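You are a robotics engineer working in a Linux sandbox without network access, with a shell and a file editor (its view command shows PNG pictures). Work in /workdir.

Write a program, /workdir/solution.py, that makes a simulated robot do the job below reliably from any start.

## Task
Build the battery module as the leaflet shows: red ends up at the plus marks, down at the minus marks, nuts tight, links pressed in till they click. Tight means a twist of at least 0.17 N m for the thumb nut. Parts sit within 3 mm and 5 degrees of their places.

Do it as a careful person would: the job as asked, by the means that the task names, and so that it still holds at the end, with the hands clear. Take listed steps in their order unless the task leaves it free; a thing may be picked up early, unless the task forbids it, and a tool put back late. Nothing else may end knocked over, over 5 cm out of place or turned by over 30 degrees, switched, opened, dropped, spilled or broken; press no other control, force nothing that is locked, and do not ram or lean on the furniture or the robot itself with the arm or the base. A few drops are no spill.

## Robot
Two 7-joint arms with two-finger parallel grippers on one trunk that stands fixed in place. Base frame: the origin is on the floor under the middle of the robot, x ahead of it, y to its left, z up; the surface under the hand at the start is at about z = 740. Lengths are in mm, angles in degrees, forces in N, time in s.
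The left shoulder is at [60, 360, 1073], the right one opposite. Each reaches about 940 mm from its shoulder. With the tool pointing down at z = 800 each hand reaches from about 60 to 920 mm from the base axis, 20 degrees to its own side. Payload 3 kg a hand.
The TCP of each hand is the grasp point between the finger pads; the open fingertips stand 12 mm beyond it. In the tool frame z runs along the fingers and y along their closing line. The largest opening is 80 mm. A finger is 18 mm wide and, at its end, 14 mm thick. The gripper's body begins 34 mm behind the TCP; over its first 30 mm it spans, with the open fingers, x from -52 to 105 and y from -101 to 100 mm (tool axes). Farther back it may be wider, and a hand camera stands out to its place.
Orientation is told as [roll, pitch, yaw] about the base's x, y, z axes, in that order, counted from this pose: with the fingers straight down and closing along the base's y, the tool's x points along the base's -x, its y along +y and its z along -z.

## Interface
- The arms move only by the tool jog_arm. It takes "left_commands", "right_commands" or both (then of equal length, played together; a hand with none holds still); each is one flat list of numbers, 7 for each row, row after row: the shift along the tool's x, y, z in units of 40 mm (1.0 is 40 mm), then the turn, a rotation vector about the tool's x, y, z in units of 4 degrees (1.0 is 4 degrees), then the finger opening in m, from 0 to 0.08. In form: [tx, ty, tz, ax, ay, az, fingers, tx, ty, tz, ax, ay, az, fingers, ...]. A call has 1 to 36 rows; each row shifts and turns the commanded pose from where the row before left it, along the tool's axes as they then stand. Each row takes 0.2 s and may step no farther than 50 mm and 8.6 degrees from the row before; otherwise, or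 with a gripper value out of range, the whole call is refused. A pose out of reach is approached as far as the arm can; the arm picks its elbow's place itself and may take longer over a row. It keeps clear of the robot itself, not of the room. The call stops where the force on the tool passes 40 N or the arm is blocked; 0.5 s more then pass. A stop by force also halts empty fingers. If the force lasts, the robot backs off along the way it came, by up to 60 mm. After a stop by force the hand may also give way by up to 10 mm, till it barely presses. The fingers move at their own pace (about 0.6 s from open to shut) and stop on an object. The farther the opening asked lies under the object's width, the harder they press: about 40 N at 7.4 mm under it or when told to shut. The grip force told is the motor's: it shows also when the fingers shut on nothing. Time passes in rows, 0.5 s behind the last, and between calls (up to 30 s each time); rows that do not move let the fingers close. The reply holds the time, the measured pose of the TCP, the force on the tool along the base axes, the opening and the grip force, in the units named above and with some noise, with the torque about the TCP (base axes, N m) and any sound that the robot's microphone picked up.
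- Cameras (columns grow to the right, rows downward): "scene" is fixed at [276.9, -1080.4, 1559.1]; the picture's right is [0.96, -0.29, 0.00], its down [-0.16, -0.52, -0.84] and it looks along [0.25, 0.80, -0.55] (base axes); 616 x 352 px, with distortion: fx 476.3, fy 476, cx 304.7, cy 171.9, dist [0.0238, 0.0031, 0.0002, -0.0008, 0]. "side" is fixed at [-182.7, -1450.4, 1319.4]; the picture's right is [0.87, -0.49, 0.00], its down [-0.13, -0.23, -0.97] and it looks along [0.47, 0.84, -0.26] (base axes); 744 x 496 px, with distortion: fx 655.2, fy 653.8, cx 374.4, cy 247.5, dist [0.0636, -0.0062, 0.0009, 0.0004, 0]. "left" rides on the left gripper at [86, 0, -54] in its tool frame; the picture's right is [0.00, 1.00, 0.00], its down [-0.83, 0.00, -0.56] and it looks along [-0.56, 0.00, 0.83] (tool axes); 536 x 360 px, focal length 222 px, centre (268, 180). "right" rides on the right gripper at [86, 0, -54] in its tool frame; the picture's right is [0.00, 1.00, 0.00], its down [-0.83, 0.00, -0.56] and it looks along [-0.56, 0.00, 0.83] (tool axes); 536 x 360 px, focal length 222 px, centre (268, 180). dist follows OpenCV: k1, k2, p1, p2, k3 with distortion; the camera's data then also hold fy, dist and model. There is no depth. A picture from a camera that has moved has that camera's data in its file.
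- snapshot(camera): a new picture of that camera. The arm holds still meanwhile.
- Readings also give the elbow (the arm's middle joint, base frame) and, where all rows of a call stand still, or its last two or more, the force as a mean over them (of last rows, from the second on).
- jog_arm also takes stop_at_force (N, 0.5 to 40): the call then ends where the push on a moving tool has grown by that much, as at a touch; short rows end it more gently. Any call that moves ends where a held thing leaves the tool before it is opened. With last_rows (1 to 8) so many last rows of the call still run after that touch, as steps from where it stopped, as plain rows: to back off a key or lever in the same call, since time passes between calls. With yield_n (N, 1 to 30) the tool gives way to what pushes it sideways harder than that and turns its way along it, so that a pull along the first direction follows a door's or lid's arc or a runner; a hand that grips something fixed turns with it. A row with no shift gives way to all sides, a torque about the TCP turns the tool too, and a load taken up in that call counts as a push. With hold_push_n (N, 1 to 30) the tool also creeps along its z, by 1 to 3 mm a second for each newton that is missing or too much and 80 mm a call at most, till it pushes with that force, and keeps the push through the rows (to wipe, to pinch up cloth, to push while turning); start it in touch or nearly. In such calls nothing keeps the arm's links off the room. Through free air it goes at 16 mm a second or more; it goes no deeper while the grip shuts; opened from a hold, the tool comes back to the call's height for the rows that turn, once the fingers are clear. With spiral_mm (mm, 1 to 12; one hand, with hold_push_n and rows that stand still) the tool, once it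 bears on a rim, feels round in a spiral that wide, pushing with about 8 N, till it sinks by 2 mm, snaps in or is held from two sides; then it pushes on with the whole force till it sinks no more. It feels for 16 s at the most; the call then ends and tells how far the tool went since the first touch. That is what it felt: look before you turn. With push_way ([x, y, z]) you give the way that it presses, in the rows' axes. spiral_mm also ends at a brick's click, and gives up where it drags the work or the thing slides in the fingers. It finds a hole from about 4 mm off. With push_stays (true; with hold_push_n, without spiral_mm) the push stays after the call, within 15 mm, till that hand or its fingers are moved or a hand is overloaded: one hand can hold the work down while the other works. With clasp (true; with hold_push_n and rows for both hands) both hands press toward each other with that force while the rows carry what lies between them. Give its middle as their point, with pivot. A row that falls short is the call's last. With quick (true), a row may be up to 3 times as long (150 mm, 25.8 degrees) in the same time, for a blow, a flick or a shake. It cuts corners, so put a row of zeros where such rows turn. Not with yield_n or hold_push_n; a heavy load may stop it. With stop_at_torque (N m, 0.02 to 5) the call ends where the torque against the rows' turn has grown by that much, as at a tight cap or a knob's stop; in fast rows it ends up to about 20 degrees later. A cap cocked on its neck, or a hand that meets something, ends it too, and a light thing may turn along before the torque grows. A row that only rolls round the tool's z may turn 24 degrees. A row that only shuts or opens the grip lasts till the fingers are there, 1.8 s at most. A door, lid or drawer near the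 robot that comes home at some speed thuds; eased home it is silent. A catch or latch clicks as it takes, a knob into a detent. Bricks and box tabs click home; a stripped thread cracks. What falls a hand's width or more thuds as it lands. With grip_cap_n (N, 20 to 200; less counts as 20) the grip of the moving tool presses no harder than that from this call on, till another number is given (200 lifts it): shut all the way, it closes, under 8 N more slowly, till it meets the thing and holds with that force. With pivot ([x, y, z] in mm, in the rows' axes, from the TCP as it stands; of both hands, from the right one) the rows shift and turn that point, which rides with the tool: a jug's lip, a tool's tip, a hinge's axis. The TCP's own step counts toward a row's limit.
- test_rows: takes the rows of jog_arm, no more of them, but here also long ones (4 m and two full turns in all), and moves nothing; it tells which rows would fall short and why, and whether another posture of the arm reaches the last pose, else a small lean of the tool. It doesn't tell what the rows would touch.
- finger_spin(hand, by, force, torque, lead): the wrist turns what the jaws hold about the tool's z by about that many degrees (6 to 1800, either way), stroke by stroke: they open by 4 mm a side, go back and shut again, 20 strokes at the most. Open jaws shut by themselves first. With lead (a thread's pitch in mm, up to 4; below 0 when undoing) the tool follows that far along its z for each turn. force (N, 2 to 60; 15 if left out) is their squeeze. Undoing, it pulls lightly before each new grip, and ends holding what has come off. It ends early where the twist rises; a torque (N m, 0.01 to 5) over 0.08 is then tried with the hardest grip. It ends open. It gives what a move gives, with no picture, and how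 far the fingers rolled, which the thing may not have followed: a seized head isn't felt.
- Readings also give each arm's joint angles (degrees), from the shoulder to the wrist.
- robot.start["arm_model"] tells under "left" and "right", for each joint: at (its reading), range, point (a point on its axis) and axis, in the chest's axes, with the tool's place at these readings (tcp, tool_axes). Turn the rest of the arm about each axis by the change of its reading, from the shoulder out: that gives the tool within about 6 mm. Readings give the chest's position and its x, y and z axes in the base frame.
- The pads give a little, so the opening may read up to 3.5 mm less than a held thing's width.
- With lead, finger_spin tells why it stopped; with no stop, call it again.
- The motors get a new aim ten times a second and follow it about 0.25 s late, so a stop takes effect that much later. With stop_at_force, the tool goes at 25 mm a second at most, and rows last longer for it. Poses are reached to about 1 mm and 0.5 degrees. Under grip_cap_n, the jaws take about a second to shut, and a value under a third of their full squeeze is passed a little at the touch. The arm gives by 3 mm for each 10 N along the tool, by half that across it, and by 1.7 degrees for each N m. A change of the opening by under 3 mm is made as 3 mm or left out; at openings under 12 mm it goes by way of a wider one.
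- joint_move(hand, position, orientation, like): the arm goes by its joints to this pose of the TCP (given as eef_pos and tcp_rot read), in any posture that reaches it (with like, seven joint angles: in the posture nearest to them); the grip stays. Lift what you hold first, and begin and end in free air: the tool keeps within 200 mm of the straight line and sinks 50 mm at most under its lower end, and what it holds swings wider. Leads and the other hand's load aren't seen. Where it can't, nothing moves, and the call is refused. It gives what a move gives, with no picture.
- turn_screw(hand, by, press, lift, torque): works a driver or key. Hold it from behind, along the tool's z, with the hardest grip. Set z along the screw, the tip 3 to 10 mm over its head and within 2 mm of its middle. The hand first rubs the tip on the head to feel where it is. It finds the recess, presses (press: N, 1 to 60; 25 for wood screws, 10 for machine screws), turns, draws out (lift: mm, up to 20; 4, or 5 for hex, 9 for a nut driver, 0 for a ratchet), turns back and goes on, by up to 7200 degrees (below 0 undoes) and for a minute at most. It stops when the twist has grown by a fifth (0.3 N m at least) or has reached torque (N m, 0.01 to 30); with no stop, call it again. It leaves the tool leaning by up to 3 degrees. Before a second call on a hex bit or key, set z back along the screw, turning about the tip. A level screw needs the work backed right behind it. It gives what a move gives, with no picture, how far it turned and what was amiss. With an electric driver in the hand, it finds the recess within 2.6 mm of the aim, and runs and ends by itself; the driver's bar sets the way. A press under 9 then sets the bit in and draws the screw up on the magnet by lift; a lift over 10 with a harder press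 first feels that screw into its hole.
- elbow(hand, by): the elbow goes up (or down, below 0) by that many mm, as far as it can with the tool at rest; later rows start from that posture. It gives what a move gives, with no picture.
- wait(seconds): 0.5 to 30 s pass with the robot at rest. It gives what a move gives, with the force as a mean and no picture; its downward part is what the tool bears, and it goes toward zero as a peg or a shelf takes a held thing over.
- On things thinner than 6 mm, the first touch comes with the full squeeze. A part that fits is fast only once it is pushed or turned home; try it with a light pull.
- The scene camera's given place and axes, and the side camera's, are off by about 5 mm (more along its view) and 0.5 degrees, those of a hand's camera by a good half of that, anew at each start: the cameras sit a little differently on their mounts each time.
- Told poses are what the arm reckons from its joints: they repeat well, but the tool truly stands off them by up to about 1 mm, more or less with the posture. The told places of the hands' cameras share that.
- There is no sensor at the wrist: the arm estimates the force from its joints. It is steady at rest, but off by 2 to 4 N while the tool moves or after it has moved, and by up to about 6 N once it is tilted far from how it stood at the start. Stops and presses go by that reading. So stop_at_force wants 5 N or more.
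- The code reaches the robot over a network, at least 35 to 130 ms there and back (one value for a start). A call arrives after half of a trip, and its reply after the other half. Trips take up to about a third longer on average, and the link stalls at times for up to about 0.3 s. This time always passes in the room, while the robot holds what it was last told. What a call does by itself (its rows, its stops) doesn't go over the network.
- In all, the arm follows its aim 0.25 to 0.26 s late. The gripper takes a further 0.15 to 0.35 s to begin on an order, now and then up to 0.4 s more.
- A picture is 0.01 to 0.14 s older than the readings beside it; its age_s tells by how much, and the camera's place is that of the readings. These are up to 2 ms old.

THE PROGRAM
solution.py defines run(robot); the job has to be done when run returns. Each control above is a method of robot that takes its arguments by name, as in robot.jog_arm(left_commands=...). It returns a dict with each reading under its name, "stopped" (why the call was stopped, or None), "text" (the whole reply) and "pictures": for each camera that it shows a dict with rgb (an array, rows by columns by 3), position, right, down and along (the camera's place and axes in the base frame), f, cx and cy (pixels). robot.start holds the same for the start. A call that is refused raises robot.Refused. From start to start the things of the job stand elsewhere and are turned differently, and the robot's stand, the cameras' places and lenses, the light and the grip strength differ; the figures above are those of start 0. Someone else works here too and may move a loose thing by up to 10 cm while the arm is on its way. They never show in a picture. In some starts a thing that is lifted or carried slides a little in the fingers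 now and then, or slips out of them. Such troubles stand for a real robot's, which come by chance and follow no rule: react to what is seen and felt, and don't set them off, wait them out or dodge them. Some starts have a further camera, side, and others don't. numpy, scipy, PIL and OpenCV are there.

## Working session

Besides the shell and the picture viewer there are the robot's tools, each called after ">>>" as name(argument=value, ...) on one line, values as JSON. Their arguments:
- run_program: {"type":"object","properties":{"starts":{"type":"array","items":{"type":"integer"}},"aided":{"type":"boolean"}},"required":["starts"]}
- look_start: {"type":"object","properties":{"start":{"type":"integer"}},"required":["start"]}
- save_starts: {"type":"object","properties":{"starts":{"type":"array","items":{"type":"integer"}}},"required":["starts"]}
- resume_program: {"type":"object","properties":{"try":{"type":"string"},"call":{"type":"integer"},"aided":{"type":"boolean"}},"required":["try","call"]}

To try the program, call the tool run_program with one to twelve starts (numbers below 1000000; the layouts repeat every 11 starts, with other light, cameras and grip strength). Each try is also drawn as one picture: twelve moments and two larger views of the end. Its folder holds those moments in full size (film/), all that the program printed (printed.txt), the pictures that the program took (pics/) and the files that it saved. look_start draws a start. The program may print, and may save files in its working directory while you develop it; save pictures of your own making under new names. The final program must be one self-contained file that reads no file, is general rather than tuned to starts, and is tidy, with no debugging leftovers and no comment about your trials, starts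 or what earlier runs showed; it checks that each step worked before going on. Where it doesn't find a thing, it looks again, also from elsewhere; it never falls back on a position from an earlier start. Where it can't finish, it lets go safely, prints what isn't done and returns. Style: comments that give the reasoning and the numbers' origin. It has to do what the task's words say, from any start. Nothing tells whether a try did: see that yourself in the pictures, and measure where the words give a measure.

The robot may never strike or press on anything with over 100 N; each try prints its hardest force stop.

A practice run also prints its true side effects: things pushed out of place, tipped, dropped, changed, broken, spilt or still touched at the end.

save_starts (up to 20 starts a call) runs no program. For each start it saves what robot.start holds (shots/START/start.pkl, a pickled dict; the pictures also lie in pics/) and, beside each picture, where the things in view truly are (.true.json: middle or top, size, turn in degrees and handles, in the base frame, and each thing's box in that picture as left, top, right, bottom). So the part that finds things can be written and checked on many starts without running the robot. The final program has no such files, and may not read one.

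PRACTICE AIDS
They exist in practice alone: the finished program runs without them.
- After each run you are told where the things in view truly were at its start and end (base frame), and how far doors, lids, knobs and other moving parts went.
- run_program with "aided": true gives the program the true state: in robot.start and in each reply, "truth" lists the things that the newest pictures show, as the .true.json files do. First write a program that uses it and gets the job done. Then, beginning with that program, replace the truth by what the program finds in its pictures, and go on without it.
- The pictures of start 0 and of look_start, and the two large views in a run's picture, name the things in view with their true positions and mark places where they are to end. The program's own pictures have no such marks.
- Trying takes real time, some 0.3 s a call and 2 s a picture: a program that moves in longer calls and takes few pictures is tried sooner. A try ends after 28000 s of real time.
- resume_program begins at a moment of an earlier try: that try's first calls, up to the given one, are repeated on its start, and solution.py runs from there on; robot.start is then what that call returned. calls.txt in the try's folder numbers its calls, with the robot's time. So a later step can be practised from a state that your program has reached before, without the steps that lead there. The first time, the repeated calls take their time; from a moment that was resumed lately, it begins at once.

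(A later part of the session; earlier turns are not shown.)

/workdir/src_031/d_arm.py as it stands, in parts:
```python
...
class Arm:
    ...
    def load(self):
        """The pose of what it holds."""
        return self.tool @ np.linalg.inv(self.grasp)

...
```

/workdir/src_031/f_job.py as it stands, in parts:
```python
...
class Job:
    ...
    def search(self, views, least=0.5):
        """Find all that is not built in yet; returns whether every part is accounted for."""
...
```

>>> run_program(starts=[110,111,112,113,114,115,116,117,118,119,120])

```text
start 110: the program ran to its end; ended at 1037 s after 474 calls; force stops 0; side effects: none; picture: runs/031_start110/film.png
truly, at the start (base frame, mm): lithium cell middle [820.0, 248.0, 775.0], turned 160.0 degrees; lithium cell middle [818.0, 129.0, 775.0], turned 54.0 degrees; lithium cell middle [640.0, 93.0, 780.0], turned -90.0 degrees; lithium cell middle [750.0, 177.0, 780.0], turned -90.0 degrees; lithium cell middle [789.0, 35.0, 775.0], turned -61.0 degrees; lithium cell middle [750.0, 93.0, 780.0], turned -90.0 degrees; top frame middle [534.0, -29.0, 747.0], turned 40.0 degrees; thumb nut middle [575.0, -384.0, 748.0], turned -82.0 degrees; thumb nut middle [813.0, -242.0, 748.0], turned -20.0 degrees; cell link middle [652.0, -283.0, 748.0], turned -161.0 degrees; cell link middle [723.0, -274.0, 748.0], turned -18.0 degrees; cell link middle [821.0, -191.0, 748.0], turned 180.0 degrees
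truly, at the end (base frame, mm): 
The battery module is built.

start 111: the program ran to its end; ended at 945 s after 404 calls; force stops 0; side effects: none; picture: runs/031_start111/film.png
truly, at the start (base frame, mm): lithium cell middle [444.0, 225.0, 775.0], turned 97.0 degrees; lithium cell middle [586.0, 53.0, 775.0], turned 142.0 degrees; lithium cell middle [590.0, 243.0, 780.0], turned -90.0 degrees; lithium cell middle [700.0, 327.0, 780.0], turned -90.0 degrees; lithium cell middle [560.0, 399.0, 775.0], turned 75.0 degrees; lithium cell middle [700.0, 243.0, 780.0], turned -90.0 degrees; top frame middle [472.0, 162.0, 747.0], turned -7.0 degrees; thumb nut middle [555.0, -235.0, 748.0], turned 19.0 degrees; thumb nut middle [486.0, -241.0, 748.0], turned -80.0 degrees; cell link middle [488.0, 56.0, 748.0], turned 12.0 degrees; cell link middle [552.0, -82.0, 748.0], turned -110.0 degrees; cell link middle [664.0, -170.0, 751.0], turned -62.0 degrees; leaflet middle [874.0, -62.0, 873.0], turned -96.0 degrees
truly, at the end (base frame, mm): lithium cell middle [670.0, 63.0, 789.0], turned 97.0 degrees; lithium cell middle [670.0, 115.0, 789.0], turned 142.0 degrees; lithium cell middle [670.0, 37.0, 789.0], turned -90.0 degrees; lithium cell middle [670.0, -15.0, 789.0], turned -90.0 degrees; lithium cell middle [670.0, 11.0, 789.0], turned 72.0 degrees; lithium cell middle [670.0, 89.0, 789.0], turned -105.0 degrees; top frame middle [670.0, 50.0, 823.0], turned -90.0 degrees; thumb nut middle [670.0, -48.0, 839.0], turned 82.0 degrees; thumb nut middle [670.0, 148.0, 839.0], turned -129.0 degrees; cell link middle [670.0, -2.0, 836.0], turned -90.0 degrees; cell link middle [670.0, 50.0, 836.0], turned 90.0 degrees; cell link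 middle [670.0, 102.0, 836.0], turned -90.0 degrees
The battery module is built.

start 112: the program ran to its end; ended at 1044 s after 452 calls; force stops 0; side effects: none; picture: runs/031_start112/film.png
truly, at the start (base frame, mm): lithium cell middle [579.0, 183.0, 775.0], turned -20.0 degrees; lithium cell middle [647.0, 139.0, 775.0], turned -34.0 degrees; lithium cell middle [640.0, 243.0, 780.0], turned -90.0 degrees; lithium cell middle [750.0, 327.0, 780.0], turned -90.0 degrees; lithium cell middle [695.0, 213.0, 775.0], turned -22.0 degrees; lithium cell middle [750.0, 243.0, 780.0], turned -90.0 degrees; top frame middle [476.0, 92.0, 747.0], turned -168.0 degrees; thumb nut middle [752.0, -302.0, 748.0], turned 124.0 degrees; thumb nut middle [720.0, -195.0, 748.0], turned -142.0 degrees; cell link middle [628.0, 13.0, 748.0], turned -98.0 degrees; cell link middle [649.0, -118.0, 748.0], turned 46.0 degrees; cell link middle [729.0, -127.0, 748.0], turned 108.0 degrees
truly, at the end (base frame, mm): 
The battery module is built.

start 113: the program ran to its end; ended at 1133 s after 538 calls; force stops 0; side effects: none; picture: runs/031_start113/film.png
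truly, at the start (base frame, mm): lithium cell middle [667.0, 102.0, 775.0], turned 161.0 degrees; lithium cell middle [777.0, 340.0, 775.0], turned 9.0 degrees; lithium cell middle [690.0, 193.0, 780.0], turned -90.0 degrees; lithium cell middle [800.0, 277.0, 780.0], turned -90.0 degrees; lithium cell middle [901.0, 383.0, 775.0], turned 152.0 degrees; lithium cell middle [800.0, 193.0, 780.0], turned -90.0 degrees; top frame middle [557.0, 83.0, 747.0], turned 77.0 degrees; thumb nut middle [574.0, -153.0, 748.0], turned 107.0 degrees; thumb nut middle [757.0, -268.0, 748.0], turned 12.0 degrees; cell link middle [673.0, -133.0, 748.0], turned 39.0 degrees; cell link middle [669.0, -57.0, 748.0], turned -179.0 degrees; cell link middle [754.0, -160.0, 748.0], turned -153.0 degrees
truly, at the end (base frame, mm): lithium cell middle [770.0, 65.0, 789.0], turned 100.0 degrees; lithium cell middle [770.0, 13.0, 789.0], turned 81.0 degrees; lithium cell middle [770.0, -13.0, 789.0], turned -90.0 degrees; lithium cell middle [770.0, -65.0, 789.0], turned -62.0 degrees; lithium cell middle [770.0, -38.0, 789.0], turned 106.0 degrees; lithium cell middle [770.0, 39.0, 789.0], turned -135.0 degrees; top frame middle [771.0, 0.0, 823.0], turned 90.0 degrees; thumb nut middle [770.0, 98.0, 839.0], turned -12.0 degrees; thumb nut middle [770.0, -98.0, 839.0], turned 69.0 degrees; cell link middle [771.0, -52.0, 836.0], turned 90.0 degrees; cell link middle [771.0, 52.0, 836.0], turned -90.0 degrees; cell link middle [771.0, 0.0, 836.0], turned -90.0 degrees
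link 3-4: the link slipped out of the fingers
The battery module is built.

start 114: the program ran to its end; ended at 1073 s after 512 calls; force stops 0; side effects: none; picture: runs/031_start114/film.png
truly, at the start (base frame, mm): lithium cell middle [761.0, 28.0, 775.0], turned 56.0 degrees; lithium cell middle [524.0, 124.0, 775.0], turned 104.0 degrees; lithium cell middle [590.0, 193.0, 780.0], turned -90.0 degrees; lithium cell middle [700.0, 277.0, 780.0], turned -90.0 degrees; lithium cell middle [761.0, 137.0, 775.0], turned -43.0 degrees; lithium cell middle [700.0, 193.0, 780.0], turned -90.0 degrees; top frame middle [500.0, -53.0, 747.0], turned -128.0 degrees; thumb nut middle [715.0, -323.0, 748.0], turned -179.0 degrees; thumb nut middle [767.0, -218.0, 748.0], turned 53.0 degrees; cell link middle [471.0, -191.0, 748.0], turned -103.0 degrees; cell link middle [625.0, -209.0, 751.0], turned -110.0 degrees; cell link middle [712.0, -162.0, 748.0], turned 97.0 degrees
truly, at the end (base frame, mm): lithium cell middle [670.0, 65.0, 789.0], turned 101.0 degrees; lithium cell middle [670.0, -39.0, 789.0], turned 104.0 degrees; lithium cell middle [670.0, -13.0, 789.0], turned -90.0 degrees; lithium cell middle [670.0, -65.0, 789.0], turned -80.0 degrees; lithium cell middle [670.0, 13.0, 789.0], turned -117.0 degrees; lithium cell middle [670.0, 39.0, 789.0], turned -105.0 degrees; top frame middle [670.0, 0.0, 823.0], turned -90.0 degrees; thumb nut middle [670.0, 98.0, 839.0], turned -59.0 degrees; thumb nut middle [670.0, -98.0, 839.0], turned 96.0 degrees; cell link middle [670.0, 0.0, 836.0], turned -90.0 degrees; cell link middle [670.0, 52.0, 836.0], turned -90.0 degrees; cell link middle [670.0, -52.0, 836.0], turned -90.0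 degrees
left thumb nut: the thumb nut slipped out of the fingers
The battery module is built.

start 115: the program ran to its end; ended at 1083 s after 501 calls; force stops 0; side effects: none; picture: runs/031_start115/film.png
truly, at the start (base frame, mm): lithium cell middle [638.0, 202.0, 775.0], turned -38.0 degrees; lithium cell middle [760.0, 213.0, 775.0], turned 88.0 degrees; lithium cell middle [690.0, 243.0, 780.0], turned -90.0 degrees; lithium cell middle [800.0, 327.0, 780.0], turned -90.0 degrees; lithium cell middle [857.0, 149.0, 775.0], turned 112.0 degrees; lithium cell middle [800.0, 243.0, 780.0], turned -90.0 degrees; top frame middle [607.0, 11.0, 747.0], turned -47.0 degrees; thumb nut middle [731.0, -284.0, 748.0], turned 115.0 degrees; thumb nut middle [855.0, -208.0, 748.0], turned 53.0 degrees; cell link middle [572.0, -147.0, 748.0], turned 159.0 degrees; cell link middle [767.0, -117.0, 748.0], turned -167.0 degrees; cell link middle [859.0, -1.0, 748.0], turned 73.0 degrees
truly, at the end (base frame, mm): 
The battery module is built.

start 116: the program ran to its end; ended at 1049 s after 477 calls; force stops 0; side effects: none; picture: runs/031_start116/film.png
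truly, at the start (base frame, mm): lithium cell middle [496.0, -121.0, 775.0], turned -82.0 degrees; lithium cell middle [801.0, 97.0, 775.0], turned 43.0 degrees; lithium cell middle [590.0, 93.0, 780.0], turned -90.0 degrees; lithium cell middle [700.0, 177.0, 780.0], turned -90.0 degrees; lithium cell middle [553.0, 42.0, 775.0], turned -167.0 degrees; lithium cell middle [700.0, 93.0, 780.0], turned -90.0 degrees; top frame middle [756.0, -192.0, 747.0], turned 94.0 degrees; thumb nut middle [447.0, -261.0, 748.0], turned 93.0 degrees; thumb nut middle [589.0, -376.0, 748.0], turned -87.0 degrees; cell link middle [469.0, -196.0, 748.0], turned 159.0 degrees; cell link middle [667.0, -321.0, 748.0], turned 166.0 degrees; cell link middle [610.0, -255.0, 748.0], turned -62.0 degrees
truly, at the end (base frame, mm): lithium cell middle [670.0, -139.0, 789.0], turned 8.0 degrees; lithium cell middle [670.0, -35.0, 789.0], turned 87.0 degrees; lithium cell middle [670.0, -113.0, 789.0], turned 0.0 degrees; lithium cell middle [670.0, -165.0, 789.0], turned 150.0 degrees; lithium cell middle [670.0, -87.0, 789.0], turned -93.0 degrees; lithium cell middle [670.0, -61.0, 789.0], turned 165.0 degrees; top frame middle [671.0, -100.0, 823.0], turned 90.0 degrees; thumb nut middle [670.0, -2.0, 839.0], turned 83.0 degrees; thumb nut middle [670.0, -198.0, 839.0], turned -118.0 degrees; cell link middle [671.0, -100.0, 836.0], turned -90.0 degrees; cell link middle [671.0, -152.0, 836.0], turned -90.0 degrees; cell link middle [671.0, -48.0, 836.0], turned 90.0 degrees
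The battery module is built.

start 117: the program ran to its end; ended at 1035 s after 457 calls; force stops 0; side effects: none; picture: runs/031_start117/film.png
truly, at the start (base frame, mm): lithium cell middle [769.0, 44.0, 775.0], turned -156.0 degrees; lithium cell middle [488.0, 55.0, 775.0], turned -154.0 degrees; lithium cell middle [590.0, 93.0, 780.0], turned -90.0 degrees; lithium cell middle [700.0, 177.0, 780.0], turned -90.0 degrees; lithium cell middle [750.0, -65.0, 775.0], turned 117.0 degrees; lithium cell middle [700.0, 93.0, 780.0], turned -90.0 degrees; top frame middle [463.0, -93.0, 747.0], turned -83.0 degrees; thumb nut middle [599.0, -379.0, 748.0], turned 17.0 degrees; thumb nut middle [781.0, -369.0, 748.0], turned 98.0 degrees; cell link middle [482.0, -313.0, 748.0], turned -176.0 degrees; cell link middle [580.0, -218.0, 748.0], turned 25.0 degrees; cell link middle [759.0, -119.0, 748.0], turned -153.0 degrees
truly, at the end (base frame, mm): lithium cell middle [670.0, -87.0, 789.0], turned 154.0 degrees; lithium cell middle [670.0, -139.0, 789.0], turned -64.0 degrees; lithium cell middle [670.0, -113.0, 789.0], turned 0.0 degrees; lithium cell middle [670.0, -165.0, 789.0], turned 149.0 degrees; lithium cell middle [670.0, -35.0, 789.0], turned 117.0 degrees; lithium cell middle [670.0, -61.0, 789.0], turned 165.0 degrees; top frame middle [670.0, -100.0, 823.0], turned -90.0 degrees; thumb nut middle [670.0, -198.0, 839.0], turned -15.0 degrees; thumb nut middle [670.0, -2.0, 839.0], turned 72.0 degrees; cell link middle [670.0, -152.0, 836.0], turned -90.0 degrees; cell link middle [670.0, -48.0, 836.0], turned -90.0 degrees; cell link middle [670.0, -100.0, 836.0], turned -90.0 degrees
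The battery module is built.

start 118: the program ran to its end; ended at 1086 s after 500 calls; force stops 0; side effects: none; picture: runs/031_start118/film.png
truly, at the start (base frame, mm): lithium cell middle [865.0, 114.0, 775.0], turned -84.0 degrees; lithium cell middle [603.0, 282.0, 775.0], turned -114.0 degrees; lithium cell middle [690.0, 193.0, 780.0], turned -90.0 degrees; lithium cell middle [800.0, 277.0, 780.0], turned -90.0 degrees; lithium cell middle [949.0, 277.0, 775.0], turned 59.0 degrees; lithium cell middle [800.0, 193.0, 780.0], turned -90.0 degrees; top frame middle [599.0, 80.0, 747.0], turned 110.0 degrees; thumb nut middle [758.0, -338.0, 748.0], turned 41.0 degrees; thumb nut middle [633.0, -325.0, 748.0], turned -78.0 degrees; cell link middle [649.0, -93.0, 748.0], turned 74.0 degrees; cell link middle [705.0, -186.0, 748.0], turned -100.0 degrees; cell link middle [869.0, -163.0, 748.0], turned -49.0 degrees
truly, at the end (base frame, mm): 
The battery module is built.

start 119: the program ran to its end; ended at 1010 s after 450 calls; force stops 0; side effects: none; picture: runs/031_start119/film.png
truly, at the start (base frame, mm): lithium cell middle [753.0, -6.0, 775.0], turned -2.0 degrees; lithium cell middle [584.0, 76.0, 775.0], turned 101.0 degrees; lithium cell middle [590.0, 193.0, 780.0], turned -90.0 degrees; lithium cell middle [700.0, 277.0, 780.0], turned -90.0 degrees; lithium cell middle [415.0, 209.0, 775.0], turned -47.0 degrees; lithium cell middle [700.0, 193.0, 780.0], turned -90.0 degrees; top frame middle [486.0, -20.0, 747.0], turned 104.0 degrees; thumb nut middle [447.0, -174.0, 748.0], turned -41.0 degrees; thumb nut middle [757.0, -337.0, 748.0], turned -152.0 degrees; cell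 link middle [595.0, -257.0, 748.0], turned 54.0 degrees; cell link middle [632.0, -175.0, 748.0], turned -153.0 degrees; cell link middle [754.0, -146.0, 748.0], turned 156.0 degrees
truly, at the end (base frame, mm): lithium cell middle [670.0, 65.0, 789.0], turned 12.0 degrees; lithium cell middle [670.0, 13.0, 789.0], turned 26.0 degrees; lithium cell middle [670.0, -13.0, 789.0], turned -90.0 degrees; lithium cell middle [670.0, -65.0, 789.0], turned -90.0 degrees; lithium cell middle [670.0, -39.0, 789.0], turned -41.0 degrees; lithium cell middle [670.0, 39.0, 789.0], turned -101.0 degrees; top frame middle [670.0, 0.0, 823.0], turned 90.0 degrees; thumb nut middle [670.0, -98.0, 839.0], turned 18.0 degrees; thumb nut middle [670.0, 98.0, 839.0], turned -174.0 degrees; cell link middle [670.0, 0.0, 836.0], turned -90.0 degrees; cell link middle [670.0, 52.0, 836.0], turned -90.0 degrees; cell link middle [671.0, -52.0, 836.0], turned -90.0 degrees
The battery module is built.

start 120: the program ran to its end; ended at 1104 s after 506 calls; force stops 0; side effects: none; picture: runs/031_start120/film.png
truly, at the start (base frame, mm): lithium cell middle [859.0, 187.0, 775.0], turned 21.0 degrees; lithium cell middle [583.0, 335.0, 775.0], turned 177.0 degrees; lithium cell middle [690.0, 243.0, 780.0], turned -90.0 degrees; lithium cell middle [800.0, 327.0, 780.0], turned -90.0 degrees; lithium cell middle [746.0, 254.0, 775.0], turned -78.0 degrees; lithium cell middle [800.0, 243.0, 780.0], turned -90.0 degrees; top frame middle [509.0, 87.0, 747.0], turned -41.0 degrees; thumb nut middle [625.0, -251.0, 748.0], turned -166.0 degrees; thumb nut middle [770.0, -172.0, 748.0], turned -131.0 degrees; cell link middle [540.0, -75.0, 748.0], turned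 -10.0 degrees; cell link middle [678.0, -164.0, 748.0], turned 158.0 degrees; cell link middle [709.0, -101.0, 748.0], turned -21.0 degrees
truly, at the end (base frame, mm): lithium cell middle [770.0, 115.0, 789.0], turned 66.0 degrees; lithium cell middle [770.0, 11.0, 789.0], turned -138.0 degrees; lithium cell middle [770.0, 37.0, 789.0], turned -90.0 degrees; lithium cell middle [770.0, -15.0, 789.0], turned -90.0 degrees; lithium cell middle [770.0, 63.0, 789.0], turned 28.0 degrees; lithium cell middle [770.0, 89.0, 789.0], turned -135.0 degrees; top frame middle [770.0, 50.0, 823.0], turned -90.0 degrees; thumb nut middle [770.0, 148.0, 839.0], turned -47.0 degrees; thumb nut middle [770.0, -48.0, 839.0], turned -72.0 degrees; cell link middle [770.0, -2.0, 836.0], turned -90.0 degrees; cell link middle [770.0, 50.0, 836.0], turned 90.0 degrees; cell link middle [770.0, 102.0, 836.0], turned 90.0 degrees
link 3-4: the link slipped out of the fingers
The battery module is built.
```

View /workdir/runs/031_start110/film.png

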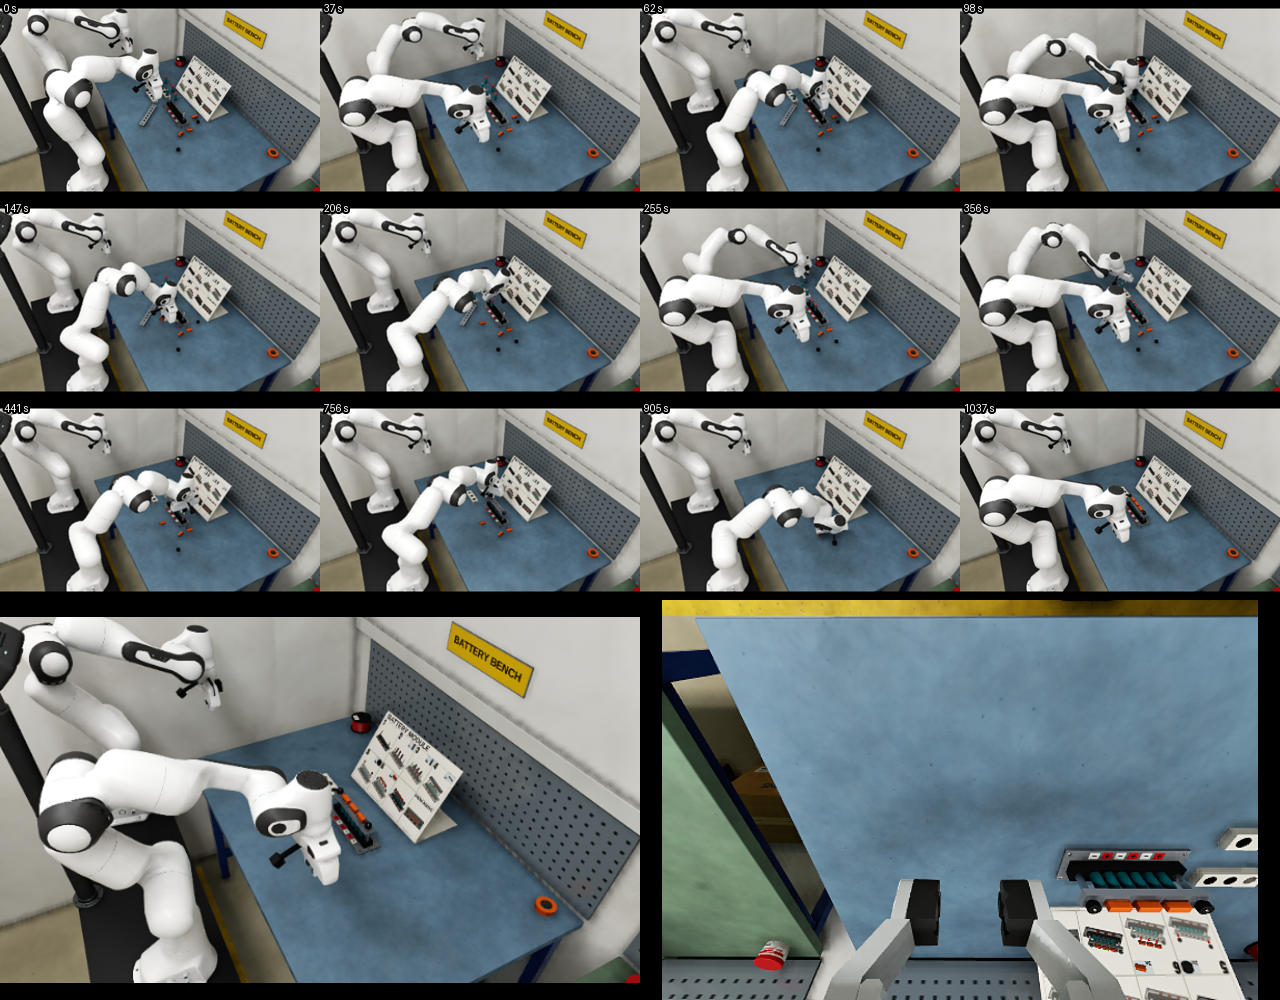

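```bash
cd /workdir; cmp solution.py w/final_031.py && echo same; ls runs/031_start110 runs/031_start110/film; ls runs/031_start110/pics | tail -8; for d in runs/031_*; do echo $d $(cat $d/printed.txt | tr '\n' '|'); done; tail -5 runs/031_start110/calls.txt | cut -c1-250
```

```text
same
runs/031_start110:
calls.txt
film
film.png
pics
printed.txt
solution.py

runs/031_start110/film:
00_0s.png
01_37s.png
02_62s.png
03_98s.png
04_147s.png
05_206s.png
06_255s.png
07_356s.png
08_441s.png
09_756s.png
10_905s.png
11_1037s.png
472_right.json
472_right.png
488_right.json
488_right.png
505_right.json
505_right.png
522_right.json
522_right.png
runs/031_start110 The battery module is built.|
runs/031_start111 The battery module is built.|
runs/031_start112 The battery module is built.|
runs/031_start113 link 3-4: the link slipped out of the fingers|The battery module is built.|
runs/031_start114 left thumb nut: the thumb nut slipped out of the fingers|The battery module is built.|
runs/031_start115 The battery module is built.|
runs/031_start116 The battery module is built.|
runs/031_start117 The battery module is built.|
runs/031_start118 The battery module is built.|
runs/031_start119 The battery module is built.|
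runs/031_start120 link 3-4: the link slipped out of the fingers|The battery module is built.|
470 1029.9 s jog_arm
471 1030.0 s snapshot
472 1031.0 s elbow
473 1035.7 s jog_arm
474 1036.7 s joint_move
```

```bash
cd /workdir; export OMP_NUM_THREADS=1; cat > w/ends.py <<'E'
import sys,glob,json,re,cv2,numpy as np
HOLD=[(720,-100),(670,50),(720,50),(770,0),(670,0),(770,50),(670,-100),(670,-100),(770,0),(670,0),(770,50)]
rows=[]
for d in sys.argv[1:]:
    pics=sorted(p for p in glob.glob(f'runs/{d}/pics/*.png') if re.search('left|right',p))
    film=cv2.imread(f'runs/{d}/film.png')
    h=np.array(HOLD[int(d.split('start')[1])%11],float)
    near=[]
    for p in pics:
        j=json.load(open(p[:-4]+'.json')); pos=np.array(j['position'])
        tcp=pos+np.array(j['along'])*(.56*86+.83*54)+np.array(j['down'])*(.83*86-.56*54)*1
        if abs(tcp[0]-h[0])<25 and abs(tcp[1]-h[1])<110 and tcp[2]<925: near.append((p,tcp))
    print(d,[(p.split('/')[-1][:-4],t.round().astype(int).tolist()) for p,t in near])
E
python w/ends.py 031_start110 031_start112 | cut -c1-1800; cat runs/031_start110/pics/522_right.json
```

```text
031_start110 [('055_right', [695, -144, 884]), ('074_left', [696, -52, 885]), ('141_right', [720, -35, 850]), ('151_right', [719, -34, 860]), ('170_left', [719, -86, 847]), ('179_left', [719, -86, 862]), ('192_left', [719, -139, 848]), ('201_left', [719, -138, 859]), ('214_left', [719, -60, 849]), ('223_left', [719, -60, 860]), ('240_right', [719, -112, 848]), ('249_right', [719, -112, 859]), ('265_left', [719, -164, 849]), ('275_left', [720, -164, 860]), ('291_right', [720, -100, 875]), ('301_right', [719, -100, 872]), ('313_right', [720, -197, 876]), ('341_right', [720, -197, 888]), ('355_right', [720, -2, 877]), ('383_right', [720, -2, 887]), ('422_right', [720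, -46, 888]), ('461_right', [720, -99, 888]), ('522_right', [720, -151, 889])]
031_start112 [('060_right', [695, 5, 886]), ('075_left', [696, 96, 884]), ('100_left', [720, 114, 849]), ('109_left', [720, 115, 860]), ('123_left', [720, 62, 848]), ('132_left', [720, 64, 859]), ('145_left', [720, 9, 847]), ('154_left', [719, 10, 859]), ('167_left', [719, 89, 849]), ('176_left', [719, 88, 862]), ('189_left', [719, 37, 848]), ('198_left', [719, 36, 863]), ('211_left', [720, -16, 847]), ('220_left', [720, -16, 862]), ('233_left', [720, 50, 874]), ('242_left', [720, 50, 872]), ('259_right', [719, -48, 876]), ('286_right', [720, -48, 887]), ('321_left', [720, 147, 878]), ('348_left', [719, 148, 888]), ('394_left', [719, 102, 888]), ('455_left', [719, 49, 889]), ('497_right', [720, -2, 888])]
{"position": [719.4, -237.0, 942.6], "right": [-1.0, 0.0044, 0.0013], "down": [0.0043, 0.8271, 0.562], "along": [0.0013, 0.562, -0.8271], "f": 222.4, "cx": 268.0, "cy": 180.0, "age_s": 0.068}
```

```bash
cd /workdir; export OMP_NUM_THREADS=1; cat > w/ends.py <<'E'
import sys,glob,json,re,cv2,numpy as np
HOLD=[(720,-100),(670,50),(720,50),(770,0),(670,0),(770,50),(670,-100),(670,-100),(770,0),(670,0),(770,50)]
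rows=[]
for d in sys.argv[1:]:
    pics=sorted(p for p in glob.glob(f'runs/{d}/pics/*.png') if re.search('left|right',p))
    film=cv2.imread(f'runs/{d}/film.png')
    h=np.array(HOLD[int(d.split('start')[1])%11],float)
    near=[]
    for p in pics:
        j=json.load(open(p[:-4]+'.json')); pos=np.array(j['position'])
        tcp=pos+np.array(j['along'])*(.56*86+.83*54)+np.array(j['down'])*(.83*86-.56*54)
        if abs(tcp[0]-h[0])<12 and abs(tcp[1]-h[1])<110 and tcp[2]<925: near.append((p,tcp))
    cell=[p for p,t in near if t[2]<868][-1]
    ims=[cv2.rotate(cv2.imread(p),cv2.ROTATE_180) for p in (cell,near[-1][0])]
    end=cv2.rotate(film[600:,662:1258],cv2.ROTATE_180)
    ims.append(cv2.resize(end,(536,360)))
    row=np.hstack(ims); cv2.putText(row,d,(8,350),0,.8,(0,255,255),2); rows.append(row)
cv2.imwrite('w/o.png',np.vstack(rows))
E
python w/ends.py 031_start110 031_start112 031_start115 031_start118
```

```text
(no output)
```

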